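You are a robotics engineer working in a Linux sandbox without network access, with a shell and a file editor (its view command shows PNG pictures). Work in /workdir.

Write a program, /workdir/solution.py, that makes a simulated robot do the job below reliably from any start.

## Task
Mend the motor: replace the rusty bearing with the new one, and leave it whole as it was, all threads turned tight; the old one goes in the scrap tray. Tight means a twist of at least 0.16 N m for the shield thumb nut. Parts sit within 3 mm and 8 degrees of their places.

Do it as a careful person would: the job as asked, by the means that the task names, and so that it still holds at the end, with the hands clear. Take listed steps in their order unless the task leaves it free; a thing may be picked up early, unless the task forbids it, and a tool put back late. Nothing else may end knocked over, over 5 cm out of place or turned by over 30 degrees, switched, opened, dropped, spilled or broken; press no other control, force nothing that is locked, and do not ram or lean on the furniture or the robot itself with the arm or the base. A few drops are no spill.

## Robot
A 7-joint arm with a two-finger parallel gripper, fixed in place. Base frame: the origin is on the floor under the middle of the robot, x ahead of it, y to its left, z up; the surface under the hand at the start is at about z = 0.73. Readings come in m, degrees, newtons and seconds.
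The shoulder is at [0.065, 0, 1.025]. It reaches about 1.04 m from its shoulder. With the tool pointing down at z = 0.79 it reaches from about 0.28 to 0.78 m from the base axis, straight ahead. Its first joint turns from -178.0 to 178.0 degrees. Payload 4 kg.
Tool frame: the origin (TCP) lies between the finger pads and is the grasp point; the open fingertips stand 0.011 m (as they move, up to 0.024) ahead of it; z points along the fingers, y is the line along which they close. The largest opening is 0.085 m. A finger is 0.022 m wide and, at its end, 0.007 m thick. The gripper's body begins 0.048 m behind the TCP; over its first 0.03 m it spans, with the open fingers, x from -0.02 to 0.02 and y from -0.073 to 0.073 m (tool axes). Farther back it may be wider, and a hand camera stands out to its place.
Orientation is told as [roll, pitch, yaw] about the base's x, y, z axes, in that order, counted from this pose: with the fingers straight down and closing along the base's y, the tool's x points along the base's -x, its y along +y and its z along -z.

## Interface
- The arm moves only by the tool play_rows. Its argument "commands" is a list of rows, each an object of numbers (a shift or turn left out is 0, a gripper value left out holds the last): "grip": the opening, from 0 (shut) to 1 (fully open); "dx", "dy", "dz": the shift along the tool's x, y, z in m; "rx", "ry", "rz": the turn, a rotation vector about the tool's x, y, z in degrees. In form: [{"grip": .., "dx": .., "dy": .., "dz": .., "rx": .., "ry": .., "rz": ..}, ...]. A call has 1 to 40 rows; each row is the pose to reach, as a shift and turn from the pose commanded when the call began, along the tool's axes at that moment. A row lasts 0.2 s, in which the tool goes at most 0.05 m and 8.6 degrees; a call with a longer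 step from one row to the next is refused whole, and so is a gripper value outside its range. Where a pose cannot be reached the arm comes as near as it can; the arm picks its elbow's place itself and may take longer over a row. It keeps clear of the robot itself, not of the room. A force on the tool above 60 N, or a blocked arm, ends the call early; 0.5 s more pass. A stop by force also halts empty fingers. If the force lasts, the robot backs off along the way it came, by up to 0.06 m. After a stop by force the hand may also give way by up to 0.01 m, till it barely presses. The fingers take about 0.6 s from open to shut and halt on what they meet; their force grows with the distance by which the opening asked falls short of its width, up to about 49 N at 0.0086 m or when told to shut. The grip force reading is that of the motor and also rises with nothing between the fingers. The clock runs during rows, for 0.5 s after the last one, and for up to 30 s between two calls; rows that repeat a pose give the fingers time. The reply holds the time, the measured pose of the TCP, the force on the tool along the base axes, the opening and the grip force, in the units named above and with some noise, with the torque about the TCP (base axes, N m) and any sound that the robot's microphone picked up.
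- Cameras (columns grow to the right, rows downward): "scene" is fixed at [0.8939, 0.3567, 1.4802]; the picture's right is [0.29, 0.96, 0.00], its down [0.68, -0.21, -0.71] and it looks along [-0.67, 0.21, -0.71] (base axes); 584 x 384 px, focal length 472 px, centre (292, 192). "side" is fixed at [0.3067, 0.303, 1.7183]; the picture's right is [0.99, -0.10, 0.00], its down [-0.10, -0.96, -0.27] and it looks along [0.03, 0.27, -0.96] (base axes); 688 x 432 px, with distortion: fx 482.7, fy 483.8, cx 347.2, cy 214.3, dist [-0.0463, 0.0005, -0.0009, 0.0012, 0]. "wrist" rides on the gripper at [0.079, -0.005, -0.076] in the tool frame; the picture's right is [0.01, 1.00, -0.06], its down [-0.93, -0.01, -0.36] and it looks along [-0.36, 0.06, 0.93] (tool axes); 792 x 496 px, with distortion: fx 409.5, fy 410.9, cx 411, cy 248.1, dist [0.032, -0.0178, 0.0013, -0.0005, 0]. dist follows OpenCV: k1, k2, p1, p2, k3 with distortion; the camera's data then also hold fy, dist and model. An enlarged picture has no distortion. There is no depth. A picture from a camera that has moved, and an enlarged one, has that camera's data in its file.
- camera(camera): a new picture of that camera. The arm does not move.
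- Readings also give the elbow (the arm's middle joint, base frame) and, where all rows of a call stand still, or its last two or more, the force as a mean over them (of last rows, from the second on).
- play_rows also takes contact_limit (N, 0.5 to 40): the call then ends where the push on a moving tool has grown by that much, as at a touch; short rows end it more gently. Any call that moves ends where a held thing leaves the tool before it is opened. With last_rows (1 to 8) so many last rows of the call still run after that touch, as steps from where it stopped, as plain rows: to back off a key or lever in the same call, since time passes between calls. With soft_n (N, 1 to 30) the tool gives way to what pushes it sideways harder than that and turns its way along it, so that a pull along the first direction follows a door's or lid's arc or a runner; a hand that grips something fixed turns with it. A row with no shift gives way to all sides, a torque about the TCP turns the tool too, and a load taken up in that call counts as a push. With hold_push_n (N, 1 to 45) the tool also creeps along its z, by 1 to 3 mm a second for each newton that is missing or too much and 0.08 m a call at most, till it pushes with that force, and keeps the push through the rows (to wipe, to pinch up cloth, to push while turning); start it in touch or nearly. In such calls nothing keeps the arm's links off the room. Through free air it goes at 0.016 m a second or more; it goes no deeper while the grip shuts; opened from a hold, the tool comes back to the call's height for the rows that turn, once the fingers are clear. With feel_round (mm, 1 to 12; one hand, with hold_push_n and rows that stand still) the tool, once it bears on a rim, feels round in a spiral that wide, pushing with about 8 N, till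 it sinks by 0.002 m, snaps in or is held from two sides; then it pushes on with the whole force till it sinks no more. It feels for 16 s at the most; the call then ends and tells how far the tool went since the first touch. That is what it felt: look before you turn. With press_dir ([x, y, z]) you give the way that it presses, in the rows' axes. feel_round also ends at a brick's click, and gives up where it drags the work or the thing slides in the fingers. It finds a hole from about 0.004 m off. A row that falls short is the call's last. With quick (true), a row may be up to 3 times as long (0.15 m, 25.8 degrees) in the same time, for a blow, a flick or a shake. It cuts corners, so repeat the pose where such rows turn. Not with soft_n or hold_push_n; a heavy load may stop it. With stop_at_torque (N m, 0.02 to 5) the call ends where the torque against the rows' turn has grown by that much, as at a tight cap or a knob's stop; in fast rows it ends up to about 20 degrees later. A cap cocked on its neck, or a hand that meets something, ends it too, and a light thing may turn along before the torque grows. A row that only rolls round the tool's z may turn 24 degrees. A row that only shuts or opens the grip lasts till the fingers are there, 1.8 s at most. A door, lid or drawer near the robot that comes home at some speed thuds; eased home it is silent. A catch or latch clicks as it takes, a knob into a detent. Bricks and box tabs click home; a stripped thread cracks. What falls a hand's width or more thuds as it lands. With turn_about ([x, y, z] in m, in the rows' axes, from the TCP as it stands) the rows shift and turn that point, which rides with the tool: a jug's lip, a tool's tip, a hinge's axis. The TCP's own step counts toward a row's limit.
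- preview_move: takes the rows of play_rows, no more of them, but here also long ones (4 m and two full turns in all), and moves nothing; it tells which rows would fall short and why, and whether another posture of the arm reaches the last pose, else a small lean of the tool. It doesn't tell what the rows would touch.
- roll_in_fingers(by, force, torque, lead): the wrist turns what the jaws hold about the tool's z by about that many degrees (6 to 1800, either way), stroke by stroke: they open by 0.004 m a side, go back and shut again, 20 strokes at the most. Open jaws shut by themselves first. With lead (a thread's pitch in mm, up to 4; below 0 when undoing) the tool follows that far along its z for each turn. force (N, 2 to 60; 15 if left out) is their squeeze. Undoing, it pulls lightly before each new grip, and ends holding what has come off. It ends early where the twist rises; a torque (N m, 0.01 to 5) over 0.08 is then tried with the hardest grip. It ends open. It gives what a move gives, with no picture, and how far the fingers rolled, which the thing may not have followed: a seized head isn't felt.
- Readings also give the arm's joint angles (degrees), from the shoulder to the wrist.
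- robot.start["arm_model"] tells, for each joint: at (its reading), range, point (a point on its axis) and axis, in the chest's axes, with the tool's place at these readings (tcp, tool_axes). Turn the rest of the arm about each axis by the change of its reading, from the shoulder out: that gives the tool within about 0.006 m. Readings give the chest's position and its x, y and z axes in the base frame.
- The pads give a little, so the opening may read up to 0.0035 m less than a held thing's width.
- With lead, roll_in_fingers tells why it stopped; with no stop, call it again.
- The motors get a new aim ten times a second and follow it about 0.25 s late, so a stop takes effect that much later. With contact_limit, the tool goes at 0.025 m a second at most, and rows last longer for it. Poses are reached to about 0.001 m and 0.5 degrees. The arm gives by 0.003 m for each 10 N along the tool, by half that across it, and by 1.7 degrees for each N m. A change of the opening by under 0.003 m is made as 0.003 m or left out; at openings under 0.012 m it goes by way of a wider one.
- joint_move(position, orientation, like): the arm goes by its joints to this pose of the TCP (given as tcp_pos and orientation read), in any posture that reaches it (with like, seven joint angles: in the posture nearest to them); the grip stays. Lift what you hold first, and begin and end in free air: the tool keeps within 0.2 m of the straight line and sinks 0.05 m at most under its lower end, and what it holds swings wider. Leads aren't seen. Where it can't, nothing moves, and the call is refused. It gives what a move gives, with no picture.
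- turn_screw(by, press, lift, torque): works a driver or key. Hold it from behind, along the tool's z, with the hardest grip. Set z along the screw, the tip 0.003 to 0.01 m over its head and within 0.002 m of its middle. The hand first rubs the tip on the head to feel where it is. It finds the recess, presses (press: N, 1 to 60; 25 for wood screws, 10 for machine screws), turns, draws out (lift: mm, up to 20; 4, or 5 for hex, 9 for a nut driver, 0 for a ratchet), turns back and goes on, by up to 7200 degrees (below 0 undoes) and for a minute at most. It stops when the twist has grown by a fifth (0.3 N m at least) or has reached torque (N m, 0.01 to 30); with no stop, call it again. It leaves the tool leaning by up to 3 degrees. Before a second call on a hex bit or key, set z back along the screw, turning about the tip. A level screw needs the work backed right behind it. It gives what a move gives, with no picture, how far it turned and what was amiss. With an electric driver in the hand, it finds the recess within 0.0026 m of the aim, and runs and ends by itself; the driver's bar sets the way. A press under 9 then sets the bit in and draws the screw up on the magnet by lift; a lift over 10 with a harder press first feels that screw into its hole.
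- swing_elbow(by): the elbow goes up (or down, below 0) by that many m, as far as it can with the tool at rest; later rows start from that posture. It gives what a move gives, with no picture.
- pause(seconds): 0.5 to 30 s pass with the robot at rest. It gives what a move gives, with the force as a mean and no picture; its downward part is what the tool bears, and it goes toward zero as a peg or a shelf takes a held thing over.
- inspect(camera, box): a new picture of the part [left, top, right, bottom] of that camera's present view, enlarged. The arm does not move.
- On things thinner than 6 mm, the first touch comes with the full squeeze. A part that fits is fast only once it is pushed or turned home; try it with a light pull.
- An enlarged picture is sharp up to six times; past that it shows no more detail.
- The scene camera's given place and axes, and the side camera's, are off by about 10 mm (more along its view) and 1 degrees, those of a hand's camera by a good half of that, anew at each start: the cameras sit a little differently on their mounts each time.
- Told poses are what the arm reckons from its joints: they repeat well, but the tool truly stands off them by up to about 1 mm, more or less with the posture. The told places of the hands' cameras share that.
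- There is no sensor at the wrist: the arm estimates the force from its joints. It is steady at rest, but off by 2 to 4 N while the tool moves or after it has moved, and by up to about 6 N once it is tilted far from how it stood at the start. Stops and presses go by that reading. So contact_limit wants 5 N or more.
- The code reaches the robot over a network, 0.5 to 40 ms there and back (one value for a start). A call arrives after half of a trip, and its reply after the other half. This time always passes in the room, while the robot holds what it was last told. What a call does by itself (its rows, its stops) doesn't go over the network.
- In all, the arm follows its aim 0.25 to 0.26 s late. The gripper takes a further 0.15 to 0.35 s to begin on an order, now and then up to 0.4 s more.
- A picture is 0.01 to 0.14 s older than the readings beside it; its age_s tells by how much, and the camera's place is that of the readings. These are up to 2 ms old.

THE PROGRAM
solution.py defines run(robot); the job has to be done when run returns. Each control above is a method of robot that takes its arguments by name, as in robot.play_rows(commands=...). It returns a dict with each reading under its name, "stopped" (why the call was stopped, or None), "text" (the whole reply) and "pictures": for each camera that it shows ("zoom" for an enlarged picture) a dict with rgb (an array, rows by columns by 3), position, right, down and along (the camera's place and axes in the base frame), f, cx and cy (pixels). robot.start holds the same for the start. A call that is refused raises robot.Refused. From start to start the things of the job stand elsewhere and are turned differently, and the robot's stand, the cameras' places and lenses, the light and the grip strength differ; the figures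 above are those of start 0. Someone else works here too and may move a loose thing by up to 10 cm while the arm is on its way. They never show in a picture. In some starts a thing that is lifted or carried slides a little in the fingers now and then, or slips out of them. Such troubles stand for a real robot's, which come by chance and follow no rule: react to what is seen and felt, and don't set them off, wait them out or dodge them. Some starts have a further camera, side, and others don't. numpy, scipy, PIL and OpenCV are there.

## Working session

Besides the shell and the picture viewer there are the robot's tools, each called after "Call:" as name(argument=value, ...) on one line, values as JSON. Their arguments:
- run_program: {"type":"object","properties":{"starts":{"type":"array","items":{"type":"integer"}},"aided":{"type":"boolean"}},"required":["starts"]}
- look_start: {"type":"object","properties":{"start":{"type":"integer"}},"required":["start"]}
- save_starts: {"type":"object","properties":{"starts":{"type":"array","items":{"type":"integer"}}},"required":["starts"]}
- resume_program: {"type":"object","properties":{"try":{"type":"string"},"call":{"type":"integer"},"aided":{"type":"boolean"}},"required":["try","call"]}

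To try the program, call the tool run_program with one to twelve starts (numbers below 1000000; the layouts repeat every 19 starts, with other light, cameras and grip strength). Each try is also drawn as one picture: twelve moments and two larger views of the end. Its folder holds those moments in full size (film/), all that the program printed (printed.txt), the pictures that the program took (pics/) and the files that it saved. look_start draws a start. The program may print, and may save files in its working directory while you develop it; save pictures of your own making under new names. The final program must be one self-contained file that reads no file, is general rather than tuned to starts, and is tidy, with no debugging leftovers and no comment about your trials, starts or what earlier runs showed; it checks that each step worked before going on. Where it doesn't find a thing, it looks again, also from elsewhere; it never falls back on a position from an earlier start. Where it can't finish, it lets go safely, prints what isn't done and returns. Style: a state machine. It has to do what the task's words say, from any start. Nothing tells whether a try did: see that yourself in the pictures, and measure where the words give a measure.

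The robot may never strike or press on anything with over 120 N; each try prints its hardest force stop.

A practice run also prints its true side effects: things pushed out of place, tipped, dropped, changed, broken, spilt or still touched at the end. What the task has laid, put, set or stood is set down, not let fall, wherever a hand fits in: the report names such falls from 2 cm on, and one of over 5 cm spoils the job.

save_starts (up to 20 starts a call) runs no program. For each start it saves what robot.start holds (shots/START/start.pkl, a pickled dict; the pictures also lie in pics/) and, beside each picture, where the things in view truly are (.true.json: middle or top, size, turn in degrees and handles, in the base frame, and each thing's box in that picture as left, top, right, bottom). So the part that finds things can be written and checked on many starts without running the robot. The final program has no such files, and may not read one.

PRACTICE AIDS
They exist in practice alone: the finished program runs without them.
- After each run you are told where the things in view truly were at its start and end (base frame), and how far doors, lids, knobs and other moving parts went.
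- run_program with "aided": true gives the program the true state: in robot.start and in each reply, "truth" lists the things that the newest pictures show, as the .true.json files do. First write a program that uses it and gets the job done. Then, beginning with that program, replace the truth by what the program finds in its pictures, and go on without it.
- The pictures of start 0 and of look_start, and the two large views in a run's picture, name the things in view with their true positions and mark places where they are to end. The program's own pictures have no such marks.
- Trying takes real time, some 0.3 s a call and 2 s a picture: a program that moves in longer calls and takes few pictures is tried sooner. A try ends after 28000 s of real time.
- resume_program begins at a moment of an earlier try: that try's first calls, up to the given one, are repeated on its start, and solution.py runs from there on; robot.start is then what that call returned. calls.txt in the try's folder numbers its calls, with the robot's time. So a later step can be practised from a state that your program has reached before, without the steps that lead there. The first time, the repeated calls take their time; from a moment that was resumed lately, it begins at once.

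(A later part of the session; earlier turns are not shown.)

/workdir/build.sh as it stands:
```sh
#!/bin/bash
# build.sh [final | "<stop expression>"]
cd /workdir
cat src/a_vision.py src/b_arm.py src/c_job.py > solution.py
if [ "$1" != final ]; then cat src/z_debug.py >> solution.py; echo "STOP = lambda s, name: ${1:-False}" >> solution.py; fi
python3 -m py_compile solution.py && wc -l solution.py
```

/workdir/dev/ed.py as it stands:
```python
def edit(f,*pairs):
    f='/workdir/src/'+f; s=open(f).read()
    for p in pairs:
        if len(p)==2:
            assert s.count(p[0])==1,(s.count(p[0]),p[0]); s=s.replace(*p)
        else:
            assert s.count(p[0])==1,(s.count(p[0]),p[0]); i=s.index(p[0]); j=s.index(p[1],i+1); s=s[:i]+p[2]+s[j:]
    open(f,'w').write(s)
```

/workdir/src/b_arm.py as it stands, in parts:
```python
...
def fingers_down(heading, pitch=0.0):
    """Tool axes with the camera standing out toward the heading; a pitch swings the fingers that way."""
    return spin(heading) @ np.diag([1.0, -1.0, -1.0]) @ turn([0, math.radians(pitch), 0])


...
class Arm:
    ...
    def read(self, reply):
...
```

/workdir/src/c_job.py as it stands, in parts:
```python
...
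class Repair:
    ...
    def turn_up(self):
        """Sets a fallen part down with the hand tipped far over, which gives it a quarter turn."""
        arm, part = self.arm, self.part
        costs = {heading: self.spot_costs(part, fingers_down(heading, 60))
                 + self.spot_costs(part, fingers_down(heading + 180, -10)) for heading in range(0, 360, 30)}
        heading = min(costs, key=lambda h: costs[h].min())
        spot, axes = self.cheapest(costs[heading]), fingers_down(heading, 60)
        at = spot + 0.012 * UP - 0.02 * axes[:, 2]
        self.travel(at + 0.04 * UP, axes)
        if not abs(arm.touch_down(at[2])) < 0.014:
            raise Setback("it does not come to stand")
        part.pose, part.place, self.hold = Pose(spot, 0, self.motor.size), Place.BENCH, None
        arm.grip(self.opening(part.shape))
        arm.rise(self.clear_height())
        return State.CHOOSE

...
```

```bash
cd /workdir && s=47; grep -v ' \. ' runs/024_start$s/log.txt | grep -v -e locate_motor -e 'STATE choose' -e measure_hold -e ' survey' -e 'locate_tray' | cut -c1-200 | sed -n 3,50p; s=50; echo;  grep -v ' \. ' runs/024_start$s/log.txt | grep -v -e locate_motor -e 'STATE choose' -e measure_hold -e ' survey' -e 'locate_tray' -e feel_for| cut -c1-200 | sed -n 3,80p
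```

```text
   7    7.0 p3     find_motor (203.8,637.2,740.0|4.5|1.0435|0.0,0.0)
   7    7.0 p3   STATE calibrate  7
  38   37.6 p15    calibrate (212.7,633.1,736.3|4.4|1.0692|0.0,0.0) err -2.5,10.9,-6.4,2.7,-8.5,-1.0 twist 0.0 true [([0.213, 0.633, 0.803], 4.0, 1.06875, [0.737, 0.869])]
  46   47.9 p17  STATE take_off cap 54
  63   68.1 p21  STATE park cap 84
  68   75.4 p21  EXP drop ('cap', 0) at 98.2,-20.0,193.6
  68   75.4 p21  SETBACK park test drop
  68   75.4 p21  STATE recover cap 96
  77   86.5 p23  STATE take_off fan 106
  96  106.9 p26  STATE park fan 137
 115  128.9 p30  STATE take_off second nut 161
 139  247.5 p34  STATE park second nut 376
 164  277.9 p39  STATE take_off first nut 414
 188  388.8 p43  STATE park first nut 608
 192  394.8 p43  EXP drop ('first nut', 0) at 120.1,-20.0,191.2
 192  394.8 p43  SETBACK park test drop
 192  394.8 p43  STATE recover first nut 617
 203  408.5 p45  STATE take_off shield 628
 224  431.4 p48  STATE park shield 659
 234  443.6 p50  STATE take_off rusty bearing 681
 261  491.6 p54  STATE discard rusty bearing 788
 275  506.8 p58  STATE fetch first nut 809
 282  510.7 p62    spot_fallen (327.9,520.9,748.0|0.0|1.0692|-30.3,84.7) [('336.0,523.0,748.0', -70.0, 90), ('406.0,617.0,745.0', -51.0, 0)]
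 287  520.4 p64    locate (327.6,520.9,748.1|0.0|1.0692|-30.8,84.6) [('336.0,523.0,748.0', -70.0, 90), ('406.0,617.0,745.0', -51.0, 0)]
 291  528.4 p64  STATE turn_up first nut 835
 305  555.5 p64  STATE fetch first nut 878
 319  573.3 p67    locate (296.9,513.1,736.3|0.0|1.0692|0.1,0.1) [('297.0,513.0,745.0', 13.0, 0), ('406.0,617.0,745.0', -51.0, 0)]
 323  581.2 p67  STATE park first nut 903
 334  593.4 p70  STATE fetch cap 921
 343  597.9 p74    spot_fallen (268.5,545.3,746.8|0.0|1.0692|-87.3,-4.4) [('268.0,553.0,748.0', -5.0, 87)]
 350  611.2 p76    locate (268.9,545.1,747.6|0.0|1.0692|-87.8,-5.0) [('268.0,553.0,748.0', -5.0, 87)]
 354  619.4 p76  STATE turn_up cap 951
 369  650.7 p76  STATE fetch cap 997
 383  668.6 p79    examine rejected (293.6,515.6,745.9|0.0|1.0692|0.1,7.8) [('218.0,504.0,745.0', -48.0, 180)]
 392  681.7 p82    locate (218.2,504.8,752.3|0.0|1.0692|180.1,0.0) [('218.0,504.0,745.0', -48.0, 180)]
 396  690.2 p82  STATE turn_up cap 1035
 406  714.4 p82  STATE fetch cap 1075
 418  725.4 p86    spot_fallen (294.1,508.7,745.0|0.0|1.0692|-43.2,-74.5) [('288.0,512.0,748.0', 60.0, 90)]
 425  737.2 p88    locate (295.5,508.5,747.6|0.0|1.0692|-44.6,-78.7) [('288.0,512.0,748.0', 60.0, 90)]
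 429  745.3 p88  STATE turn_up cap 1105
 438  769.2 p88  STATE fetch cap 1140
 452  787.7 p91    locate (293.9,514.7,752.6|0.0|1.0692|180.0,-0.1) [('294.0,514.0,745.0', -40.0, 180)]
 456  796.6 p91  STATE turn_up cap 1165
 465  819.4 p91  STATE fetch cap 1202
 477  830.9 p95    spot_fallen (296.1,509.4,746.3|0.0|1.0692|-43.6,-77.1) [('289.0,513.0,748.0', 52.0, 87)]
 482  841.1 p97    locate (296.2,509.7,747.2|0.0|1.0692|-43.6,-76.2) [('289.0,513.0,748.0', 52.0, 87)]
 486  849.4 p97  STATE turn_up cap 1229
 495  872.8 p97  STATE fetch cap 1262

   7    6.6 p3     find_motor (266.6,575.3,740.0|7.8|1.0317|0.0,0.0)
   7    6.6 p3   STATE calibrate  8
  35   34.4 p15    calibrate (258.3,576.0,745.4|6.6|1.0161|0.0,0.0) err 0.3,-4.7,-6.1,1.1,-2.0,18.1 twist 0.2 true [([0.258, 0.576, 0.809], 7.0, 1.0125, [0.746, 0.872])]
  43   44.8 p17  STATE take_off cap 53
  60   63.1 p21  STATE park cap 81
  65   70.4 p21  EXP drop ('cap', 0) at 99.2,-29.8,186.9
  65   70.4 p21  SETBACK park test drop
  65   70.4 p21  STATE recover cap 90
  75   84.2 p23  STATE take_off fan 102
  93  102.9 p26  STATE park fan 128
 112  124.5 p30  STATE take_off second nut 153
 136  236.2 p34  STATE park second nut 368
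 158  262.7 p39  STATE take_off first nut 402
 182  369.4 p43  STATE park first nut 589
 208  397.5 p50  STATE take_off shield 625
 229  419.3 p54  STATE park shield 656
 233  425.2 p54  EXP drop ('shield', 0) at -197.5,67.6,186.6
 233  425.2 p54  SETBACK park test drop
 233  425.2 p54  STATE recover shield 664
 235  427.3 p54  STATE take_off rusty bearing 665
 262  476.4 p58  STATE discard rusty bearing 782
 278  496.8 p62  STATE fetch shield 808
 291  511.4 p67    locate (54.8,622.7,745.4|6.4|1.0161|-0.0,-0.1) [('55.0,623.0,756.0', 6.0, 0)]
 295  518.3 p67  STATE park shield 833
 305  528.4 p70  STATE fetch cap 851
 316  543.0 p73    locate (394.6,646.5,751.7|6.6|1.0161|2.4,-3.1) [('392.0,643.0,754.0', 40.0, 0)]
 324  555.0 p73  EXP drop ('cap', 1) at 142.5,53.3,182.6
 324  555.0 p73  SETBACK fetch test drop
 324  555.0 p73  STATE recover cap 878
 326  556.9 p73  STATE fetch cap 879
 335  570.0 p76    locate (374.7,731.2,751.8|6.6|1.0161|5.2,-0.1) [('374.0,728.0,754.0', 39.0, 0)]
 340  577.9 p76  STATE park cap 901
 351  592.1 p79  STATE fetch new bearing 923
 362  608.5 p82    locate (427.9,496.1,745.4|0.0|1.0161|0.0,0.0) [('428.0,496.0,751.0', 7.0, 0)]
 369  616.1 p84  STATE mount new bearing 950
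 399  668.8 p88  STATE secure new bearing 1063
 427  697.8 p88  STATE fetch shield 1117
 441  711.4 p93    locate (54.5,616.2,745.4|6.9|1.0161|0.0,0.0) [('55.0,616.0,756.0', 7.0, 0)]
 448  719.2 p95  STATE mount shield 1143
 456  729.5 p97  STATE secure shield 1162
 462  736.2 p97  STATE fetch first nut 1171
 472  749.1 p100   locate (397.9,556.4,745.4|6.7|1.0161|0.0,0.0) [('398.0,556.0,754.0', 113.0, 0), ('438.0,568.0,754.0', -7.0, 0)]
 479  758.0 p102 STATE mount first nut 1195
 491  769.2 p106 STATE secure first nut 1213
 523  919.9 p106 STATE fetch second nut 1449
 533  931.8 p109   locate (437.9,567.6,745.4|6.7|1.0161|0.0,0.0) [('438.0,568.0,754.0', -7.0, 0)]
 540  940.5 p111 STATE mount second nut 1469
 552  952.1 p115 STATE secure second nut 1488
 584 1111.6 p115 STATE fetch fan 1770
 598 1124.2 p120   locate (97.8,447.3,745.4|6.6|1.0161|0.0,0.0) [('97.0,454.0,768.0', 7.0, 0)]
 604 1131.9 p121 STATE mount fan 1794
 608 1138.0 p121 EXP drop ('fan', 1) at -57.4,-36.9,212.9
 608 1138.0 p121 SETBACK mount test drop
 608 1138.0 p121 STATE recover fan 1800
 610 1140.1 p121 STATE fetch fan 1802
 648 1175.2 p134   locate (204.3,532.6,745.4|6.6|1.0161|0.0,0.0) [('197.0,519.0,796.0', -2.0, 40)]
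 648 1175.2 p134 SETBACK fetch it is not to be seen
 648 1175.2 p134 STATE recover fan 1835
 650 1176.9 p134 STATE fetch fan 1837
 688 1216.0 p147   locate (204.3,532.6,745.4|6.6|1.0161|0.0,0.0) [('197.0,519.0,796.0', -2.0, 40)]
 688 1216.0 p147 SETBACK fetch it is not to be seen
 688 1216.0 p147 STATE recover fan 1873
 690 1217.6 p147 STATE fetch fan 1874
 728 1257.6 p160   locate (204.3,532.6,745.4|6.6|1.0161|0.0,0.0) [('197.0,519.0,796.0', -2.0, 40)]
 728 1257.6 p160 SETBACK fetch it is not to be seen
 728 1257.6 p160 STATE give_up fan 1910
 728 1257.6 p160 STATE recover fan 1910
```

```bash
cd /workdir && awk '$1>=343 && $1<=440' runs/024_start47/log.txt | grep -v pause | cut -c1-130 | head -90
```

```text
 343  597.9 p74    spot_fallen (268.5,545.3,746.8|0.0|1.0692|-87.3,-4.4) [('268.0,553.0,748.0', -5.0, 87)]
 344  603.1 p74      . play_ 12 267.8,553.0,924.4 o 0.1,0.1,92.8 F -0.3,0.6,0.5 w 35.1 0.1 j3 40   
 345  604.5 p74      . swing 0 267.9,553.0,924.3 o 0.1,0.1,93.0 F 0.9,-0.1,0.3 w 35.1 0.1 j3 22   
 346  605.2 p74      . joint 0 268.0,552.9,924.2 o 0.1,0.2,93.0 F 0.9,-0.1,0.1 w 35.1 0.0 j3 22   
 347  610.2 p74      . play_ 4 268.2,553.2,809.7 o 0.1,0.3,93.0 F -0.1,0.2,0.1 w 35.1 0.1 j3 20   
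 350  611.2 p76    locate (268.9,545.1,747.6|0.0|1.0692|-87.8,-5.0) [('268.0,553.0,748.0', -5.0, 87)]
 351  614.1 p76      . play_ 3 268.6,550.6,811.0 o 0.2,-20.0,93.1 F 0.4,0.3,0.7 w 35.1 0.1 j3 6   
 352  616.6 p76      . play_ 10 268.9,550.0,764.1 o 0.3,-20.0,93.1 F -1.3,0.6,0.3 w 35.1 0.0 j3 3   
 353  617.7 p76      . play_ 1 268.8,549.9,764.0 o 0.3,-20.0,93.1 F -1.3,0.6,0.4 w 23.2 80.7 j3 3   
 354  619.4 p76      . play_ 6 268.5,550.4,924.5 o 0.3,-19.9,93.2 F 1.0,1.1,0.1 w 23.2 80.6 j3 14   
 354  619.4 p76  STATE turn_up cap 951
 355  629.5 p76      . play_ 10 278.6,538.5,924.1 o -15.9,-22.2,160.5 F 0.4,0.8,0.4 w 23.2 80.0 j3 -11   
 356  632.0 p76      . play_ 10 287.8,527.6,924.5 o -38.2,-4.3,-137.2 F 0.9,0.1,0.8 w 23.2 80.7 j3 -34   
 357  633.3 p76      . swing 0 287.4,527.6,924.3 o -38.2,-4.4,-137.3 F 0.4,0.6,0.5 w 23.2 80.4 j3 -18   
 358  634.0 p76      . joint 0 287.6,527.6,924.2 o -38.2,-4.4,-137.3 F 0.4,0.6,0.6 w 23.2 81.1 j3 -18   
 359  636.5 p76      . play_ 10 297.1,516.4,924.6 o -39.4,35.7,-88.2 F 1.0,0.8,1.4 w 23.2 80.6 j3 -37   
 360  638.0 p76      . swing 0 297.0,516.4,924.4 o -38.9,35.5,-87.8 F 0.3,0.1,0.4 w 23.2 80.9 j3 -17   
 361  638.8 p76      . joint 0 297.3,516.2,924.1 o -39.0,35.5,-87.8 F 0.4,0.0,0.5 w 23.2 80.9 j3 -17   
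 362  640.6 p76      . play_ 7 304.1,508.8,924.3 o 0.0,60.2,-30.2 F 0.8,0.4,0.7 w 23.2 80.9 j3 -30   
 363  641.9 p76      . swing 0 304.0,508.5,924.1 o -0.3,60.2,-30.5 F 0.4,-0.3,0.4 w 23.2 80.6 j3 -17   
 364  642.7 p76      . joint 0 304.1,508.7,924.1 o -0.3,60.2,-30.5 F -0.1,0.9,0.6 w 23.2 80.5 j3 -18   
 365  644.0 p76      . play_ 4 305.2,508.8,798.9 o 0.3,60.2,-29.9 F 2.6,0.2,0.9 w 23.2 80.6 j3 -19   
 366  645.9 p76      . play_ 7 304.3,508.6,764.1 o 0.3,60.1,-29.8 F 1.1,-0.2,0.2 w 23.2 80.3 j3 -17   
 367  647.9 p76      . play_ 11 304.4,508.7,758.3 o 0.1,60.3,-29.9 F 1.8,-0.1,1.5 w 23.2 80.5 j3 -18 stopped in row 7: the force o
 368  649.0 p76      . play_ 1 304.3,508.6,758.3 o 0.1,59.8,-29.9 F 2.2,0.5,1.5 w 35.9 0.1 j3 -17   
 369  650.7 p76      . play_ 6 304.6,507.9,924.0 o 0.1,59.7,-30.0 F 0.6,0.6,0.0 w 35.9 0.0 j3 -19   
 369  650.7 p76  STATE choose cap 997
 369  650.7 p76  STATE fetch cap 997
 370  651.4 p76      . play_ 1 304.6,508.2,923.9 o 0.2,59.8,-29.9 F 0.8,0.6,0.2 w 35.9 0.1 j3 -19   
 371  653.7 p76      . play_ 9 298.9,511.3,935.2 o -31.9,24.0,-87.6 F 0.7,0.2,0.1 w 35.9 0.0 j3 -2   
 372  654.5 p76      . joint 0 298.9,511.6,935.5 o -32.2,23.6,-87.6 F 0.8,0.1,0.7 w 35.9 0.1 j3 -4   
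 373  656.8 p76      . play_ 9 294.1,514.3,947.0 o -18.1,-3.4,-130.2 F 1.0,-0.2,-0.7 w 35.9 0.0 j3 14   
 374  659.0 p76      . play_ 8 289.1,517.1,956.8 o -0.1,0.0,-175.9 F 0.0,0.3,0.2 w 35.9 0.0 j3 32   
 375  660.0 p76      . swing 0 289.1,517.0,956.3 o -0.1,0.0,-175.8 F 0.0,0.3,-0.2 w 35.9 0.0 j3 26   
 376  660.8 p76      . joint 0 289.0,516.8,956.5 o 0.0,0.0,-175.8 F -1.4,0.6,-0.6 w 35.9 0.1 j3 24   
 379  662.8 p77      . play_ 1 294.9,515.7,924.6 o -0.1,0.0,-175.8 F -1.4,-0.4,0.2 w 35.9 0.1 j3 23   
 380  667.6 p77      . play_ 4 294.4,515.1,816.6 o 0.0,0.0,-175.9 F 0.0,-0.5,-0.8 w 35.9 0.1 j3 20   
 383  668.6 p79    examine rejected (293.6,515.6,745.9|0.0|1.0692|0.1,7.8) [('218.0,504.0,745.0', -48.0, 180)]
 384  671.5 p79      . play_ 4 294.3,515.3,924.4 o -0.1,0.1,-175.8 F 0.3,0.9,0.1 w 35.9 0.1 j3 23   
 385  672.8 p79      . play_ 4 379.2,516.6,1015.9 o 0.0,-0.1,-175.8 F -0.2,0.0,0.2 w 35.9 0.1 j3 23   
 388  675.9 p80      . play_ 6 223.5,504.9,924.0 o -0.1,0.1,154.1 F -0.1,0.6,-0.8 w 35.9 0.0 j3 30   
 389  680.7 p80      . play_ 4 223.5,504.5,817.0 o 0.0,0.1,154.1 F -0.3,-0.3,0.3 w 35.9 0.2 j3 26   
 392  681.7 p82    locate (218.2,504.8,752.3|0.0|1.0692|180.1,0.0) [('218.0,504.0,745.0', -48.0, 180)]
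 393  684.7 p82      . play_ 4 225.9,502.3,817.7 o 0.1,-20.2,164.5 F 1.0,-0.5,1.0 w 35.9 0.1 j3 13   
 394  687.4 p82      . play_ 11 225.6,502.3,764.2 o 0.2,-20.2,164.4 F 0.4,-0.6,0.7 w 35.9 0.0 j3 11   
 395  688.5 p82      . play_ 1 225.6,502.3,764.4 o 0.1,-20.2,164.4 F 0.3,-0.7,0.6 w 22.7 80.4 j3 11   
 396  690.2 p82      . play_ 6 226.4,502.6,924.7 o -0.1,-20.0,164.4 F 0.0,-0.2,0.4 w 22.7 80.8 j3 16   
 396  690.2 p82  STATE turn_up cap 1035
 397  700.0 p82      . play_ 9 253.3,504.9,924.8 o -31.4,-12.7,-134.8 F 0.0,0.3,0.6 w 22.7 80.3 j3 -3   
 398  702.3 p82      . play_ 9 280.1,506.0,924.3 o -41.1,26.7,-91.2 F -0.6,0.7,0.5 w 22.7 80.7 j3 -20   
 399  704.4 p82      . play_ 8 304.4,508.3,924.5 o 0.0,60.0,-30.2 F 1.0,0.9,0.5 w 22.7 80.5 j3 -37   
 400  705.8 p82      . swing 0 304.6,508.5,924.6 o -0.3,60.0,-30.4 F 1.7,1.3,0.5 w 22.7 80.6 j3 -16   
 401  706.6 p82      . joint 0 304.6,508.2,924.4 o -0.3,60.0,-30.5 F 0.4,1.8,0.2 w 22.7 80.5 j3 -17   
 402  707.9 p82      . play_ 4 305.0,508.8,798.6 o -0.2,60.1,-30.4 F 1.5,0.0,0.4 w 22.7 80.5 j3 -16   
 403  709.8 p82      . play_ 7 304.3,507.9,764.1 o -0.3,60.0,-30.5 F 1.3,0.7,0.9 w 22.7 80.5 j3 -16   
 404  711.4 p82      . play_ 11 304.5,507.9,760.6 o -0.3,60.0,-30.5 F 1.0,0.0,1.2 w 22.7 80.7 j3 -17 stopped in row 5: the force o
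 405  712.5 p82      . play_ 1 304.5,507.8,760.5 o -0.4,60.0,-30.5 F 0.9,0.4,0.5 w 35.1 0.2 j3 -17   
 406  714.4 p82      . play_ 6 304.2,508.0,924.4 o -0.3,59.9,-30.5 F 0.9,-0.5,1.0 w 35.1 0.1 j3 -19   
 406  714.4 p82  STATE choose cap 1075
 406  714.4 p82  STATE fetch cap 1075
 407  715.1 p82      . play_ 1 303.8,508.4,924.2 o -0.3,60.0,-30.5 F 1.5,0.1,0.6 w 35.1 0.1 j3 -19   
 408  717.4 p82      . play_ 9 298.7,510.8,935.3 o -32.3,23.6,-87.6 F 1.7,0.0,0.4 w 35.1 0.2 j3 -1   
 409  718.2 p82      . joint 0 298.5,511.0,935.5 o -32.2,23.7,-87.4 F 0.3,-0.6,0.2 w 35.1 0.1 j3 -3   
 410  720.5 p82      . play_ 9 293.5,514.1,946.8 o -18.3,-3.3,-130.5 F 0.0,-0.3,0.6 w 35.1 0.1 j3 15   
 411  722.6 p82      . play_ 8 290.0,516.4,957.0 o -0.2,-0.1,-175.9 F -0.3,0.5,-0.3 w 35.1 0.0 j3 33   
 412  723.6 p82      . swing 0 289.6,516.7,956.5 o -0.2,-0.1,-175.7 F -0.6,-0.1,-0.3 w 35.1 0.1 j3 27   
 413  724.4 p82      . joint 0 289.7,516.6,956.4 o -0.2,-0.1,-175.7 F -0.1,0.9,1.3 w 35.1 0.0 j3 26   
 418  725.4 p86    spot_fallen (294.1,508.7,745.0|0.0|1.0692|-43.2,-74.5) [('288.0,512.0,748.0', 60.0, 90)]
 419  729.3 p86      . play_ 5 287.3,512.4,924.0 o -0.1,-0.1,150.0 F 0.0,-0.1,0.5 w 35.1 0.0 j3 33   
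 420  730.3 p86      . swing 0 287.2,512.8,924.5 o -0.2,-0.1,149.9 F -0.5,-0.1,0.2 w 35.1 0.0 j3 26   
 421  731.0 p86      . joint 0 287.1,512.6,924.3 o -0.1,-0.1,149.9 F -0.4,-0.1,0.2 w 35.1 0.1 j3 26   
 422  736.2 p86      . play_ 4 287.3,512.5,808.3 o -0.1,-0.1,149.9 F -0.7,0.3,0.1 w 35.1 0.0 j3 23   
 425  737.2 p88    locate (295.5,508.5,747.6|0.0|1.0692|-44.6,-78.7) [('288.0,512.0,748.0', 60.0, 90)]
 426  740.2 p88      . play_ 3 291.3,511.0,809.1 o 0.2,-19.9,150.5 F 1.4,0.0,0.4 w 35.1 0.1 j3 10   
 427  742.5 p88      . play_ 9 290.6,510.9,763.3 o 0.2,-19.9,150.5 F 0.1,-0.2,1.2 w 35.1 0.1 j3 9   
 428  743.6 p88      . play_ 1 290.7,511.0,763.7 o 0.2,-19.9,150.5 F -0.1,0.0,1.3 w 23.2 80.9 j3 9   
 429  745.3 p88      . play_ 6 291.0,511.0,924.3 o 0.0,-19.8,150.6 F -0.2,0.1,-0.3 w 23.2 80.6 j3 13   
 429  745.3 p88  STATE turn_up cap 1105
 430  755.0 p88      . play_ 10 295.8,510.1,879.0 o -31.6,-14.2,-141.4 F 0.7,-0.9,-0.1 w 23.2 80.8 j3 -8   
 431  757.5 p88      . play_ 10 300.2,509.1,834.5 o -41.8,28.1,-92.4 F 1.5,-0.1,-0.1 w 23.2 79.9 j3 -29   
 432  759.6 p88      . play_ 8 304.3,508.1,798.1 o 0.1,59.9,-30.1 F 1.3,0.5,0.7 w 23.2 80.6 j3 -44   
 433  761.7 p88      . swing 0 304.1,508.3,798.5 o -0.1,59.9,-30.2 F 1.2,0.1,1.1 w 23.2 80.9 j3 -6   
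 434  762.5 p88      . joint 0 303.9,508.2,798.5 o -0.1,60.0,-30.2 F 0.7,0.4,0.1 w 23.2 80.7 j3 -8   
 435  764.5 p88      . play_ 7 304.0,508.4,764.5 o -0.2,60.0,-30.3 F 0.1,0.4,1.2 w 23.2 80.5 j3 -8   
 436  766.4 p88      . play_ 11 304.2,508.2,758.2 o 0.0,60.2,-30.1 F 1.1,1.4,2.6 w 23.2 81.1 j3 -9 stopped in row 7: the force on 
 437  767.5 p88      . play_ 1 304.2,508.2,758.1 o 0.0,60.2,-30.1 F 1.1,1.2,1.7 w 35.6 0.5 j3 -9   
 438  769.2 p88      . play_ 6 304.1,507.9,924.9 o 0.1,60.1,-30.1 F 1.8,-0.5,0.8 w 35.6 0.1 j3 -10   
 438  769.2 p88  STATE choose cap 1140
 438  769.2 p88  STATE fetch cap 1140
 439  769.9 p88      . play_ 1 303.8,507.9,924.4 o 0.1,60.2,-30.0 F 1.8,-0.7,1.2 w 35.6 0.1 j3 -10   
```

```bash
cd /workdir && python3 - <<'E'
import sys; sys.path.insert(0,'dev')
from ed import edit
edit('c_job.py',("fingers_down(heading + 180, -10))","fingers_down(heading, -10))"))
E
./build.sh
```

```text
1517 solution.py
```

Call:
run_program(starts=[100,101,102,103,104,105,106,107,108,109,110,111])

```text
start 100: the program ran to its end; ended at 1081 s after 584 calls; force stops 0; side effects: none; picture: runs/025_start100/film.png
truly, at the start (base frame, m): new bearing middle [0.352, 0.492, 0.749], turned 12.0 degrees; motor end shield middle [0.178, 0.554, 0.809], turned 12.0 degrees; motor fan middle [0.176, 0.56, 0.835], turned 12.0 degrees; shield thumb nut middle [0.235, 0.566, 0.814], turned 176.0 degrees; shaft cap middle [0.178, 0.554, 0.864], turned 12.0 degrees; motor scrap top [0.486, 0.514, 0.748], turned 4.0 degrees; fan motor middle [0.178, 0.554, 0.805], turned 12.0 degrees; motor job board middle [0.18, 0.544, 0.739], turned 12.0 degrees
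truly, at the end (base frame, m): new bearing middle [0.177, 0.553, 0.808], turned 15.0 degrees; motor end shield middle [0.177, 0.552, 0.809], turned 12.0 degrees; motor fan middle [0.177, 0.559, 0.835], turned 3.0 degrees; shield thumb nut middle [0.235, 0.565, 0.812], turned -166.0 degrees; shaft cap middle [0.177, 0.553, 0.864], turned -14.0 degrees; rusty bearing middle [0.488, 0.513, 0.753], turned 94.0 degrees; motor scrap top [0.486, 0.513, 0.748], turned 4.0 degrees; fan motor middle [0.177, 0.553, 0.805], turned 12.0 degrees; motor job board middle [0.18, 0.544, 0.739], turned 12.0 degrees; scrap tray middle [0.486, 0.513, 0.755], turned 4.0 degrees; motor leaflet middle [0.21, 0.912, 0.866], turned 5.0 degrees
The motor is mended.
sim 1081.4 real 1823 calls 584 pics 117

start 101: the program ran to its end; ended at 1216 s after 610 calls; force stops 0; side effects: none; picture: runs/025_start101/film.png
truly, at the start (base frame, m): new bearing middle [0.525, 0.511, 0.748], turned 5.0 degrees; motor end shield middle [0.361, 0.596, 0.81], turned 5.0 degrees; motor fan middle [0.36, 0.603, 0.837], turned 5.0 degrees; shield thumb nut middle [0.421, 0.601, 0.814], turned -15.0 degrees; shaft cap middle [0.361, 0.596, 0.867], turned 5.0 degrees; motor scrap top [0.657, 0.526, 0.748], turned -69.0 degrees; fan motor middle [0.361, 0.596, 0.806], turned 5.0 degrees; motor job board middle [0.361, 0.587, 0.737], turned 5.0 degrees
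truly, at the end (base frame, m): new bearing middle [0.361, 0.596, 0.809], turned 4.0 degrees; motor end shield middle [0.361, 0.596, 0.81], turned 4.0 degrees; motor fan middle [0.36, 0.602, 0.837], turned 4.0 degrees; shield thumb nut middle [0.3, 0.591, 0.813], turned 133.0 degrees; shield thumb nut middle [0.422, 0.6, 0.813], turned -110.0 degrees; shaft cap middle [0.361, 0.595, 0.867], turned -4.0 degrees; rusty bearing middle [0.657, 0.527, 0.753], turned 25.0 degrees; motor scrap top [0.657, 0.526, 0.748], turned -69.0 degrees; fan motor middle [0.361, 0.595, 0.806], turned 4.0 degrees; motor job board middle [0.361, 0.587, 0.737], turned 5.0 degrees; motor leaflet middle [0.267, 0.883, 0.864], turned 12.0 degrees; scrap tray middle [0.657, 0.526, 0.755], turned -69.0 degrees
SECURE, second nut: it does not come tight
The motor is mended.
sim 1216.5 real 2083 calls 610 pics 118

start 102: the program ran to its end; ended at 1122 s after 610 calls; force stops 0; side effects: none; picture: runs/025_start102/film.png
truly, at the start (base frame, m): new bearing middle [0.532, 0.406, 0.753], turned 5.0 degrees; motor end shield middle [0.367, 0.487, 0.812], turned 5.0 degrees; motor fan middle [0.367, 0.494, 0.837], turned 5.0 degrees; shield thumb nut middle [0.309, 0.483, 0.815], turned 5.0 degrees; shield thumb nut middle [0.425, 0.492, 0.817], turned -18.0 degrees; shaft cap middle [0.367, 0.487, 0.866], turned 5.0 degrees; motor scrap top [0.652, 0.403, 0.752], turned -177.0 degrees; blue shirt middle [-0.128, 0.632, 0.784], its own corners (two of the hem, then the upper outer ends) [[-0.035, 0.647, 0.744], [-0.137, 0.612, 0.742], [-0.058, 0.767, 0.752], [-0.054, 0.578, 0.742]], the middle of its top edge [-0.24, 0.655, 0.745], 12% lying open; washing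 basket middle [-0.138, 0.653, 0.78], turned 95.0 degrees; fan motor middle [0.367, 0.487, 0.808], turned 5.0 degrees; motor job board middle [0.368, 0.478, 0.742], turned 5.0 degrees
truly, at the end (base frame, m): new bearing middle [0.367, 0.487, 0.811], turned 3.0 degrees; motor end shield middle [0.367, 0.487, 0.812], turned 3.0 degrees; motor fan middle [0.367, 0.494, 0.837], turned 2.0 degrees; shield thumb nut middle [0.308, 0.484, 0.815], turned 119.0 degrees; shield thumb nut middle [0.425, 0.49, 0.815], turned 12.0 degrees; shaft cap middle [0.366, 0.487, 0.866], turned 42.0 degrees; rusty bearing middle [0.652, 0.402, 0.757], turned 108.0 degrees; motor scrap top [0.652, 0.403, 0.752], turned -177.0 degrees; fan motor middle [0.366, 0.487, 0.808], turned 3.0 degrees; motor job board middle [0.368, 0.478, 0.742], turned 5.0 degrees; motor leaflet middle [0.407, 0.765, 0.869], turned 1.0 degrees; scrap tray middle [0.652, 0.403, 0.76], turned -177.0 degrees
The motor is mended.
sim 1121.5 real 1872 calls 610 pics 118

start 103: the program ran to its end; ended at 1092 s after 587 calls; force stops 0; side effects: none; picture: runs/025_start103/film.png
truly, at the start (base frame, m): new bearing middle [0.431, 0.47, 0.748], turned 13.0 degrees; motor end shield middle [0.264, 0.528, 0.806], turned 13.0 degrees; motor fan middle [0.263, 0.534, 0.831], turned 13.0 degrees; shield thumb nut middle [0.209, 0.515, 0.809], turned 13.0 degrees; shield thumb nut middle [0.32, 0.541, 0.809], turned 13.0 degrees; shaft cap middle [0.264, 0.528, 0.86], turned 13.0 degrees; motor scrap top [0.545, 0.497, 0.747], turned 13.0 degrees; fan motor middle [0.264, 0.528, 0.802], turned 13.0 degrees; motor job board middle [0.267, 0.519, 0.738], turned 13.0 degrees;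 scrap tray middle [0.545, 0.497, 0.754], turned 13.0 degrees
truly, at the end (base frame, m): new bearing middle [0.265, 0.528, 0.805], turned 12.0 degrees; motor end shield middle [0.264, 0.528, 0.806], turned 12.0 degrees; motor fan middle [0.263, 0.534, 0.831], turned 12.0 degrees; shield thumb nut middle [0.209, 0.515, 0.809], turned -128.0 degrees; shield thumb nut middle [0.32, 0.54, 0.809], turned -124.0 degrees; shaft cap middle [0.265, 0.528, 0.86], turned 8.0 degrees; rusty bearing middle [0.546, 0.497, 0.752], turned 103.0 degrees; motor scrap top [0.545, 0.497, 0.747], turned 13.0 degrees; fan motor middle [0.265, 0.528, 0.802], turned 12.0 degrees; motor job board middle [0.267, 0.519, 0.738], turned 13.0 degrees; motor leaflet middle [0.136, 0.803, 0.865], turned 6.0 degrees; scrap tray middle [0.545, 0.497, 0.754], turned 13.0 degrees
The motor is mended.
sim 1091.9 real 1775 calls 587 pics 120

start 104: the program ran to its end; ended at 1117 s after 586 calls; force stops 0; side effects: none; picture: runs/025_start104/film.png
truly, at the start (base frame, m): new bearing middle [0.376, 0.551, 0.742], turned 4.0 degrees; motor end shield middle [0.213, 0.633, 0.807], turned 4.0 degrees; motor fan middle [0.212, 0.64, 0.835], turned 4.0 degrees; shield thumb nut middle [0.277, 0.638, 0.81], turned 4.0 degrees; shaft cap middle [0.213, 0.633, 0.867], turned 4.0 degrees; motor scrap top [0.509, 0.567, 0.74], turned 102.0 degrees
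truly, at the end (base frame, m): new bearing middle [0.213, 0.634, 0.806], turned 4.0 degrees; motor end shield middle [0.213, 0.634, 0.807], turned 4.0 degrees; motor fan middle [0.212, 0.641, 0.835], turned 4.0 degrees; shield thumb nut middle [0.149, 0.629, 0.81], turned 135.0 degrees; shield thumb nut middle [0.276, 0.638, 0.81], turned 154.0 degrees; shaft cap middle [0.212, 0.634, 0.867], turned -118.0 degrees; rusty bearing middle [0.51, 0.567, 0.746], turned 11.0 degrees; motor scrap top [0.509, 0.567, 0.74], turned 102.0 degrees; fan motor middle [0.212, 0.634, 0.803], turned 4.0 degrees; motor job board middle [0.213, 0.624, 0.731], turned 4.0 degrees; motor leaflet middle [0.242, 0.973, 0.857], turned 5.0 degrees; scrap tray middle [0.509, 0.567, 0.747], turned 102.0 degrees
The motor is mended.
sim 1116.5 real 1860 calls 586 pics 120

start 105: the program ran to its end; ended at 1497 s after 749 calls; force stops 0; side effects: none; picture: runs/025_start105/film.png
truly, at the start (base frame, m): new bearing middle [0.191, -0.61, 0.753], turned -105.0 degrees; motor end shield middle [0.321, -0.492, 0.812], turned -105.0 degrees; motor fan middle [0.327, -0.493, 0.837], turned -105.0 degrees; shield thumb nut middle [0.307, -0.547, 0.816], turned -153.0 degrees; shaft cap middle [0.321, -0.492, 0.866], turned -105.0 degrees; motor scrap top [0.162, -0.722, 0.752], turned -105.0 degrees; fan motor middle [0.321, -0.492, 0.808], turned -105.0 degrees; motor job board middle [0.312, -0.489, 0.743], turned -105.0 degrees
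truly, at the end (base frame, m): new bearing middle [0.322, -0.492, 0.811], turned -90.0 degrees; motor end shield middle [0.322, -0.493, 0.812], turned -105.0 degrees; motor fan middle [0.328, -0.494, 0.837], turned -105.0 degrees; shield thumb nut middle [0.337, -0.437, 0.815], turned -1.0 degrees; shield thumb nut middle [0.307, -0.548, 0.815], turned -29.0 degrees; shaft cap middle [0.322, -0.492, 0.866], turned -57.0 degrees; rusty bearing middle [0.161, -0.723, 0.757], turned -15.0 degrees; motor scrap top [0.162, -0.722, 0.752], turned -105.0 degrees; fan motor middle [0.322, -0.492, 0.808], turned -105.0 degrees; motor job board middle [0.312, -0.489, 0.743], turned -105.0 degrees; motor leaflet middle [0.621, -0.541, 0.87], turned -113.0 degrees; scrap tray middle [0.162, -0.722, 0.759], turned -105.0 degrees
SECURE, first nut: it does not come tight
SECURE, second nut: it does not come tight
SECURE, second nut: it does not come tight
The motor is mended.
sim 1497.4 real 2627 calls 749 pics 142

start 106: the program ran to its end; ended at 1104 s after 594 calls; force stops 0; side effects: none; picture: runs/025_start106/film.png
truly, at the start (base frame, m): new bearing middle [0.486, 0.473, 0.753], turned 10.0 degrees; motor end shield middle [0.323, 0.543, 0.814], turned 10.0 degrees; motor fan middle [0.321, 0.549, 0.84], turned 10.0 degrees; shield thumb nut middle [0.381, 0.553, 0.817], turned -142.0 degrees; shaft cap middle [0.323, 0.543, 0.869], turned 10.0 degrees; motor scrap top [0.6, 0.494, 0.752], turned 10.0 degrees; fan motor middle [0.323, 0.543, 0.81], turned 10.0 degrees; motor job board middle [0.324, 0.533, 0.743], turned 10.0 degrees
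truly, at the end (base frame, m): new bearing middle [0.324, 0.543, 0.813], turned 10.0 degrees; motor end shield middle [0.323, 0.543, 0.814], turned 9.0 degrees; motor fan middle [0.322, 0.549, 0.84], turned 10.0 degrees; shield thumb nut middle [0.265, 0.533, 0.817], turned -6.0 degrees; shield thumb nut middle [0.382, 0.552, 0.817], turned -41.0 degrees; shaft cap middle [0.323, 0.542, 0.869], turned 47.0 degrees; rusty bearing middle [0.602, 0.494, 0.757], turned 100.0 degrees; motor scrap top [0.601, 0.494, 0.752], turned 10.0 degrees; fan motor middle [0.323, 0.542, 0.81], turned 9.0 degrees; motor job board middle [0.324, 0.534, 0.743], turned 10.0 degrees; motor leaflet middle [0.2, 0.817, 0.87], turned 12.0 degrees; scrap tray middle [0.601, 0.494, 0.76], turned 10.0 degrees
The motor is mended.
sim 1103.8 real 1914 calls 594 pics 121

start 107: the program ran to its end; ended at 1114 s after 600 calls; force stops 0; side effects: none; picture: runs/025_start107/film.png
truly, at the start (base frame, m): new bearing middle [0.428, 0.496, 0.751], turned 7.0 degrees; motor end shield middle [0.258, 0.576, 0.813], turned 7.0 degrees; motor fan middle [0.257, 0.582, 0.839], turned 7.0 degrees; shield thumb nut middle [0.319, 0.583, 0.817], turned 59.0 degrees; shaft cap middle [0.258, 0.576, 0.87], turned 7.0 degrees; motor scrap top [0.562, 0.509, 0.75], turned -161.0 degrees
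truly, at the end (base frame, m): new bearing middle [0.258, 0.576, 0.812], turned 7.0 degrees; motor end shield middle [0.258, 0.576, 0.813], turned 7.0 degrees; motor fan middle [0.257, 0.582, 0.839], turned 7.0 degrees; shield thumb nut middle [0.198, 0.569, 0.816], turned 169.0 degrees; shield thumb nut middle [0.319, 0.583, 0.816], turned 52.0 degrees; shaft cap middle [0.258, 0.576, 0.87], turned 100.0 degrees; rusty bearing middle [0.563, 0.51, 0.755], turned 109.0 degrees; motor scrap top [0.562, 0.509, 0.75], turned -161.0 degrees; fan motor middle [0.258, 0.576, 0.809], turned 7.0 degrees; motor job board middle [0.259, 0.566, 0.74], turned 7.0 degrees; motor leaflet middle [0.295, 0.913, 0.867], turned 5.0 degrees; scrap tray middle [0.562, 0.509, 0.756], turned -161.0 degrees
The motor is mended.
sim 1113.8 real 1849 calls 600 pics 119

start 108: the program ran to its end; ended at 1114 s after 577 calls; force stops 0; side effects: none; picture: runs/025_start108/film.png
truly, at the start (base frame, m): new bearing middle [0.553, 0.295, 0.748], turned -15.0 degrees; motor end shield middle [0.428, 0.431, 0.813], turned -15.0 degrees; motor fan middle [0.43, 0.437, 0.841], turned -15.0 degrees; shield thumb nut middle [0.49, 0.414, 0.817], turned 35.0 degrees; shaft cap middle [0.428, 0.431, 0.872], turned -15.0 degrees; motor scrap top [0.671, 0.265, 0.747], turned -15.0 degrees; fan motor middle [0.428, 0.431, 0.809], turned -15.0 degrees; motor job board middle [0.426, 0.421, 0.737], turned -15.0 degrees
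truly, at the end (base frame, m): new bearing middle [0.429, 0.431, 0.812], turned -21.0 degrees; motor end shield middle [0.429, 0.431, 0.813], turned -15.0 degrees; motor fan middle [0.43, 0.438, 0.841], turned -14.0 degrees; shield thumb nut middle [0.367, 0.447, 0.816], turned 137.0 degrees; shield thumb nut middle [0.49, 0.415, 0.816], turned 177.0 degrees; shaft cap middle [0.429, 0.431, 0.872], turned -26.0 degrees; rusty bearing middle [0.672, 0.265, 0.752], turned 75.0 degrees; motor scrap top [0.671, 0.265, 0.747], turned -15.0 degrees; fan motor middle [0.429, 0.431, 0.809], turned -15.0 degrees; motor job board middle [0.426, 0.421, 0.737], turned -15.0 degrees; motor leaflet middle [0.606, 0.722, 0.864], turned -22.0 degrees; scrap tray middle [0.671, 0.265, 0.754], turned -15.0 degrees
The motor is mended.
sim 1114.3 real 1813 calls 577 pics 107

start 109: the program ran to its end; ended at 1061 s after 600 calls; force stops 0; side effects: none; picture: runs/025_start109/film.png
truly, at the start (base frame, m): new bearing middle [0.323, 0.554, 0.736], turned 10.0 degrees; motor end shield middle [0.151, 0.619, 0.793], turned 10.0 degrees; motor fan middle [0.149, 0.625, 0.817], turned 10.0 degrees; shield thumb nut middle [0.095, 0.61, 0.798], turned 15.0 degrees; shaft cap middle [0.151, 0.619, 0.845], turned 10.0 degrees; motor scrap top [0.442, 0.564, 0.736], turned -169.0 degrees; fan motor middle [0.151, 0.619, 0.789], turned 10.0 degrees
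truly, at the end (base frame, m): new bearing middle [0.151, 0.619, 0.792], turned -38.0 degrees; motor end shield middle [0.151, 0.619, 0.793], turned 9.0 degrees; motor fan middle [0.15, 0.625, 0.817], turned 9.0 degrees; shield thumb nut middle [0.096, 0.61, 0.796], turned -91.0 degrees; shaft cap middle [0.151, 0.619, 0.845], turned -2.0 degrees; rusty bearing middle [0.443, 0.565, 0.741], turned 97.0 degrees; motor scrap top [0.442, 0.564, 0.736], turned -169.0 degrees; fan motor middle [0.151, 0.619, 0.789], turned 10.0 degrees; motor job board middle [0.152, 0.61, 0.726], turned 10.0 degrees; motor leaflet middle [0.013, 0.869, 0.853], turned 12.0 degrees; scrap tray middle [0.442, 0.564, 0.743], turned -169.0 degrees
The motor is mended.
sim 1060.8 real 1775 calls 600 pics 123

start 110: the program ran to its end; ended at 1107 s after 616 calls; force stops 0; side effects: none; picture: runs/025_start110/film.png
truly, at the start (base frame, m): new bearing middle [0.52, 0.39, 0.754], turned 3.0 degrees; motor end shield middle [0.363, 0.476, 0.813], turned 3.0 degrees; motor fan middle [0.362, 0.482, 0.838], turned 3.0 degrees; shield thumb nut middle [0.305, 0.473, 0.817], turned 131.0 degrees; shaft cap middle [0.363, 0.476, 0.867], turned 3.0 degrees; motor scrap top [0.638, 0.397, 0.753], turned 3.0 degrees; fan motor middle [0.363, 0.476, 0.809], turned 3.0 degrees; motor job board middle [0.363, 0.467, 0.743], turned 3.0 degrees
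truly, at the end (base frame, m): new bearing middle [0.364, 0.477, 0.812], turned -2.0 degrees; motor end shield middle [0.364, 0.477, 0.813], turned 2.0 degrees; motor fan middle [0.363, 0.483, 0.838], turned 4.0 degrees; shield thumb nut middle [0.305, 0.474, 0.816], turned -161.0 degrees; shaft cap middle [0.363, 0.477, 0.867], turned 0.0 degrees; rusty bearing middle [0.639, 0.399, 0.758], turned 108.0 degrees; motor scrap top [0.638, 0.398, 0.753], turned 3.0 degrees; fan motor middle [0.363, 0.477, 0.809], turned 2.0 degrees; motor job board middle [0.363, 0.467, 0.743], turned 3.0 degrees; motor leaflet middle [0.387, 0.762, 0.87], turned 2.0 degrees; scrap tray middle [0.638, 0.398, 0.76], turned 3.0 degrees
DISCARD, rusty bearing: stopped in row 6: the held thing left the tool; the commanded pose is now the measured one
The motor is mended.
sim 1106.8 real 1894 calls 616 pics 120

start 111: the program ran to its end; ended at 1157 s after 637 calls; force stops 0; side effects: none; picture: runs/025_start111/film.png
truly, at the start (base frame, m): new bearing middle [0.462, 0.351, 0.75], turned -4.0 degrees; motor end shield middle [0.312, 0.455, 0.812], turned -4.0 degrees; motor fan middle [0.313, 0.461, 0.838], turned -4.0 degrees; shield thumb nut middle [0.251, 0.459, 0.817], turned 37.0 degrees; shield thumb nut middle [0.373, 0.45, 0.815], turned -4.0 degrees; shaft cap middle [0.312, 0.455, 0.869], turned -4.0 degrees; motor scrap top [0.583, 0.342, 0.748], turned 176.0 degrees; blue shirt middle [-0.156, 0.671, 0.781], its own corners (two of the hem, then the upper outer ends) [[-0.061, 0.673, 0.74], [-0.167, 0.653, 0.738], [-0.066, 0.794, 0.749], [-0.091, 0.607, 0.738]], the middle of its top edge [-0.264, 0.711, 0.742], 12% lying open; washing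 basket middle [-0.162, 0.694, 0.778], turned 86.0 degrees; fan motor middle [0.312, 0.455, 0.808], turned -4.0 degrees; motor job board middle [0.311, 0.445, 0.739], turned -4.0 degrees
truly, at the end (base frame, m): new bearing middle [0.313, 0.455, 0.811], turned 14.0 degrees; motor end shield middle [0.312, 0.455, 0.812], turned -4.0 degrees; motor fan middle [0.313, 0.462, 0.838], turned -4.0 degrees; shield thumb nut middle [0.252, 0.459, 0.815], turned 3.0 degrees; shield thumb nut middle [0.373, 0.45, 0.815], turned 177.0 degrees; shaft cap middle [0.312, 0.455, 0.869], turned 97.0 degrees; rusty bearing middle [0.585, 0.342, 0.753], turned 68.0 degrees; motor scrap top [0.584, 0.342, 0.748], turned 176.0 degrees; fan motor middle [0.312, 0.455, 0.808], turned -4.0 degrees; motor job board middle [0.312, 0.445, 0.739], turned -4.0 degrees; motor leaflet middle [0.315, 0.747, 0.865], turned -3.0 degrees; scrap tray middle [0.584, 0.342, 0.755], turned 176.0 degrees
PARK, first nut: stopped in row 6: the held thing left the tool; the commanded pose is now the measured one
FETCH, new bearing: the fingers met something on their way down
The motor is mended.
sim 1156.6 real 1967 calls 637 pics 123
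```

```bash
cd /workdir && cp -r src dev/src_run025; python3 - <<'E'
import pickle,re
for s in range(100,112):
    R=pickle.load(open(f'runs/025_start{s}/rec.pkl','rb'))
    log=open(f'runs/025_start{s}/log.txt').read().split('\n')
    out=[];on=False
    for l in log:
        if 'STATE' in l:
            on='secure' in l and 'nut' in l
            if on: out.append('|')
        elif on and 'feel_for' in l: out.append(l.split()[-1])
        elif on and '. roll' in l: out.append('R:'+('T' if 'twist' in l else '-')+' '+' '.join(l.split()[-2:])[-14:])
    print(s,' '.join(out))
R=pickle.load(open('runs/025_start105/rec.pkl','rb'))
for n,k,r in R:
    if n=='roll_in_fingers': print(k, r['stopped'], {a:r[a] for a in r if a in('t','wrist_torque','fingers rolled','grip_force','gripper_width')})
print([r['text'] for n,k,r in R if n=='roll_in_fingers'][0])
E
```

```text
100 | 0.43 R:T ask 9.0 0.43 | 0.43 R:T ask 14.0 0.43
101 | 0.48 R:T ask 1.0 0.48 | 0.38 R:- -15 25.0 | 0.48 R:T ask 7.0 0.58
102 | 0.82 R:T ask 0.0 0.72 | 0.72 R:T ask 0.0 0.52
103 | 0.63 R:T ask 0.0 0.73 | 0.63 R:T ask 1.0 0.73
104 | 0.65 R:T ask 5.0 0.55 | 0.55 R:T ask 8.0 0.35
105 | 0.45 R:- -6 25.0 | 0.65 R:T ask 1.0 0.65 | 0.75 R:- -5 25.0 | 0.95 R:- 2 25.0 | 0.65 R:T ask 1.0 0.65
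106 | 0.85 R:T ask 1.0 0.65 | 0.55 R:T ask 1.0 0.75
107 | 0.57 R:T ask 1.0 0.47 | 0.37 R:T ask 9.0 0.37
108 | 0.74 R:T ask 0.0 0.64 | 0.84 R:T ask 8.0 0.74
109 | 0.90 R:T ask 1.0 0.80 | 0.80 R:T ask 1.0 0.80
110 | 0.49 R:T ask 6.0 0.69 | 0.39 R:T ask 5.0 0.59
111 | 0.71 R:T ask 6.0 0.51 | 0.41 R:T ask 8.0 0.61
{'by': 25, 'force': 10, 'torque': 0.3, 'lead': 1.0} None {'t': 812.7, 'wrist_torque': [-0.17, -0.14, 0.06], 'gripper_width': 0.0316, 'grip_force': 0.1, 'fingers rolled': 25.0}
{'by': 25, 'force': 10, 'torque': 0.3, 'lead': 1.0} the twist at the wrist rose to the torque asked for {'t': 858.5, 'wrist_torque': [0.4, -0.33, 0.04], 'gripper_width': 0.0316, 'grip_force': 0.0, 'fingers rolled': 1.0}
{'by': 25, 'force': 10, 'torque': 0.3, 'lead': 1.0} None {'t': 1039.7, 'wrist_torque': [-0.01, -0.4, 0.07], 'gripper_width': 0.0316, 'grip_force': 0.0, 'fingers rolled': 25.0}
{'by': 25, 'force': 10, 'torque': 0.3, 'lead': 1.0} None {'t': 1082.2, 'wrist_torque': [0.23, -0.44, 0.1], 'gripper_width': 0.0308, 'grip_force': 0.0, 'fingers rolled': 25.0}
{'by': 25, 'force': 10, 'torque': 0.3, 'lead': 1.0} the twist at the wrist rose to the torque asked for {'t': 1406.4, 'wrist_torque': [-0.09, -0.24, -0.02], 'gripper_width': 0.0316, 'grip_force': 0.1, 'fingers rolled': 1.0}
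t: 812.7
tcp_pos: [0.3366, -0.4361, 0.8377]
orientation: [-0.2, 0.0, 110.6]
contact_force: [-0.7, 0.3, 1.0]
mean force: [-0.78, 0.36, 1.19]
wrist_torque: [-0.17, -0.14, 0.06]
gripper_width: 0.0316
grip_force: 0.1
joint angles: [-61.3, 40.6, -5.7, 88.6, 4.5, 50.9, -15.2]
elbow: [0.187, -0.2421, 1.345]
chest position: [0.0002, -0.0001, 1.0248]
chest axes: [[1.0, 0.0, 0.0], [0.0, 1.0, 0.0], [0.0, 0.0, 1.0]]
fingers rolled: 25.0
strokes: 1
```

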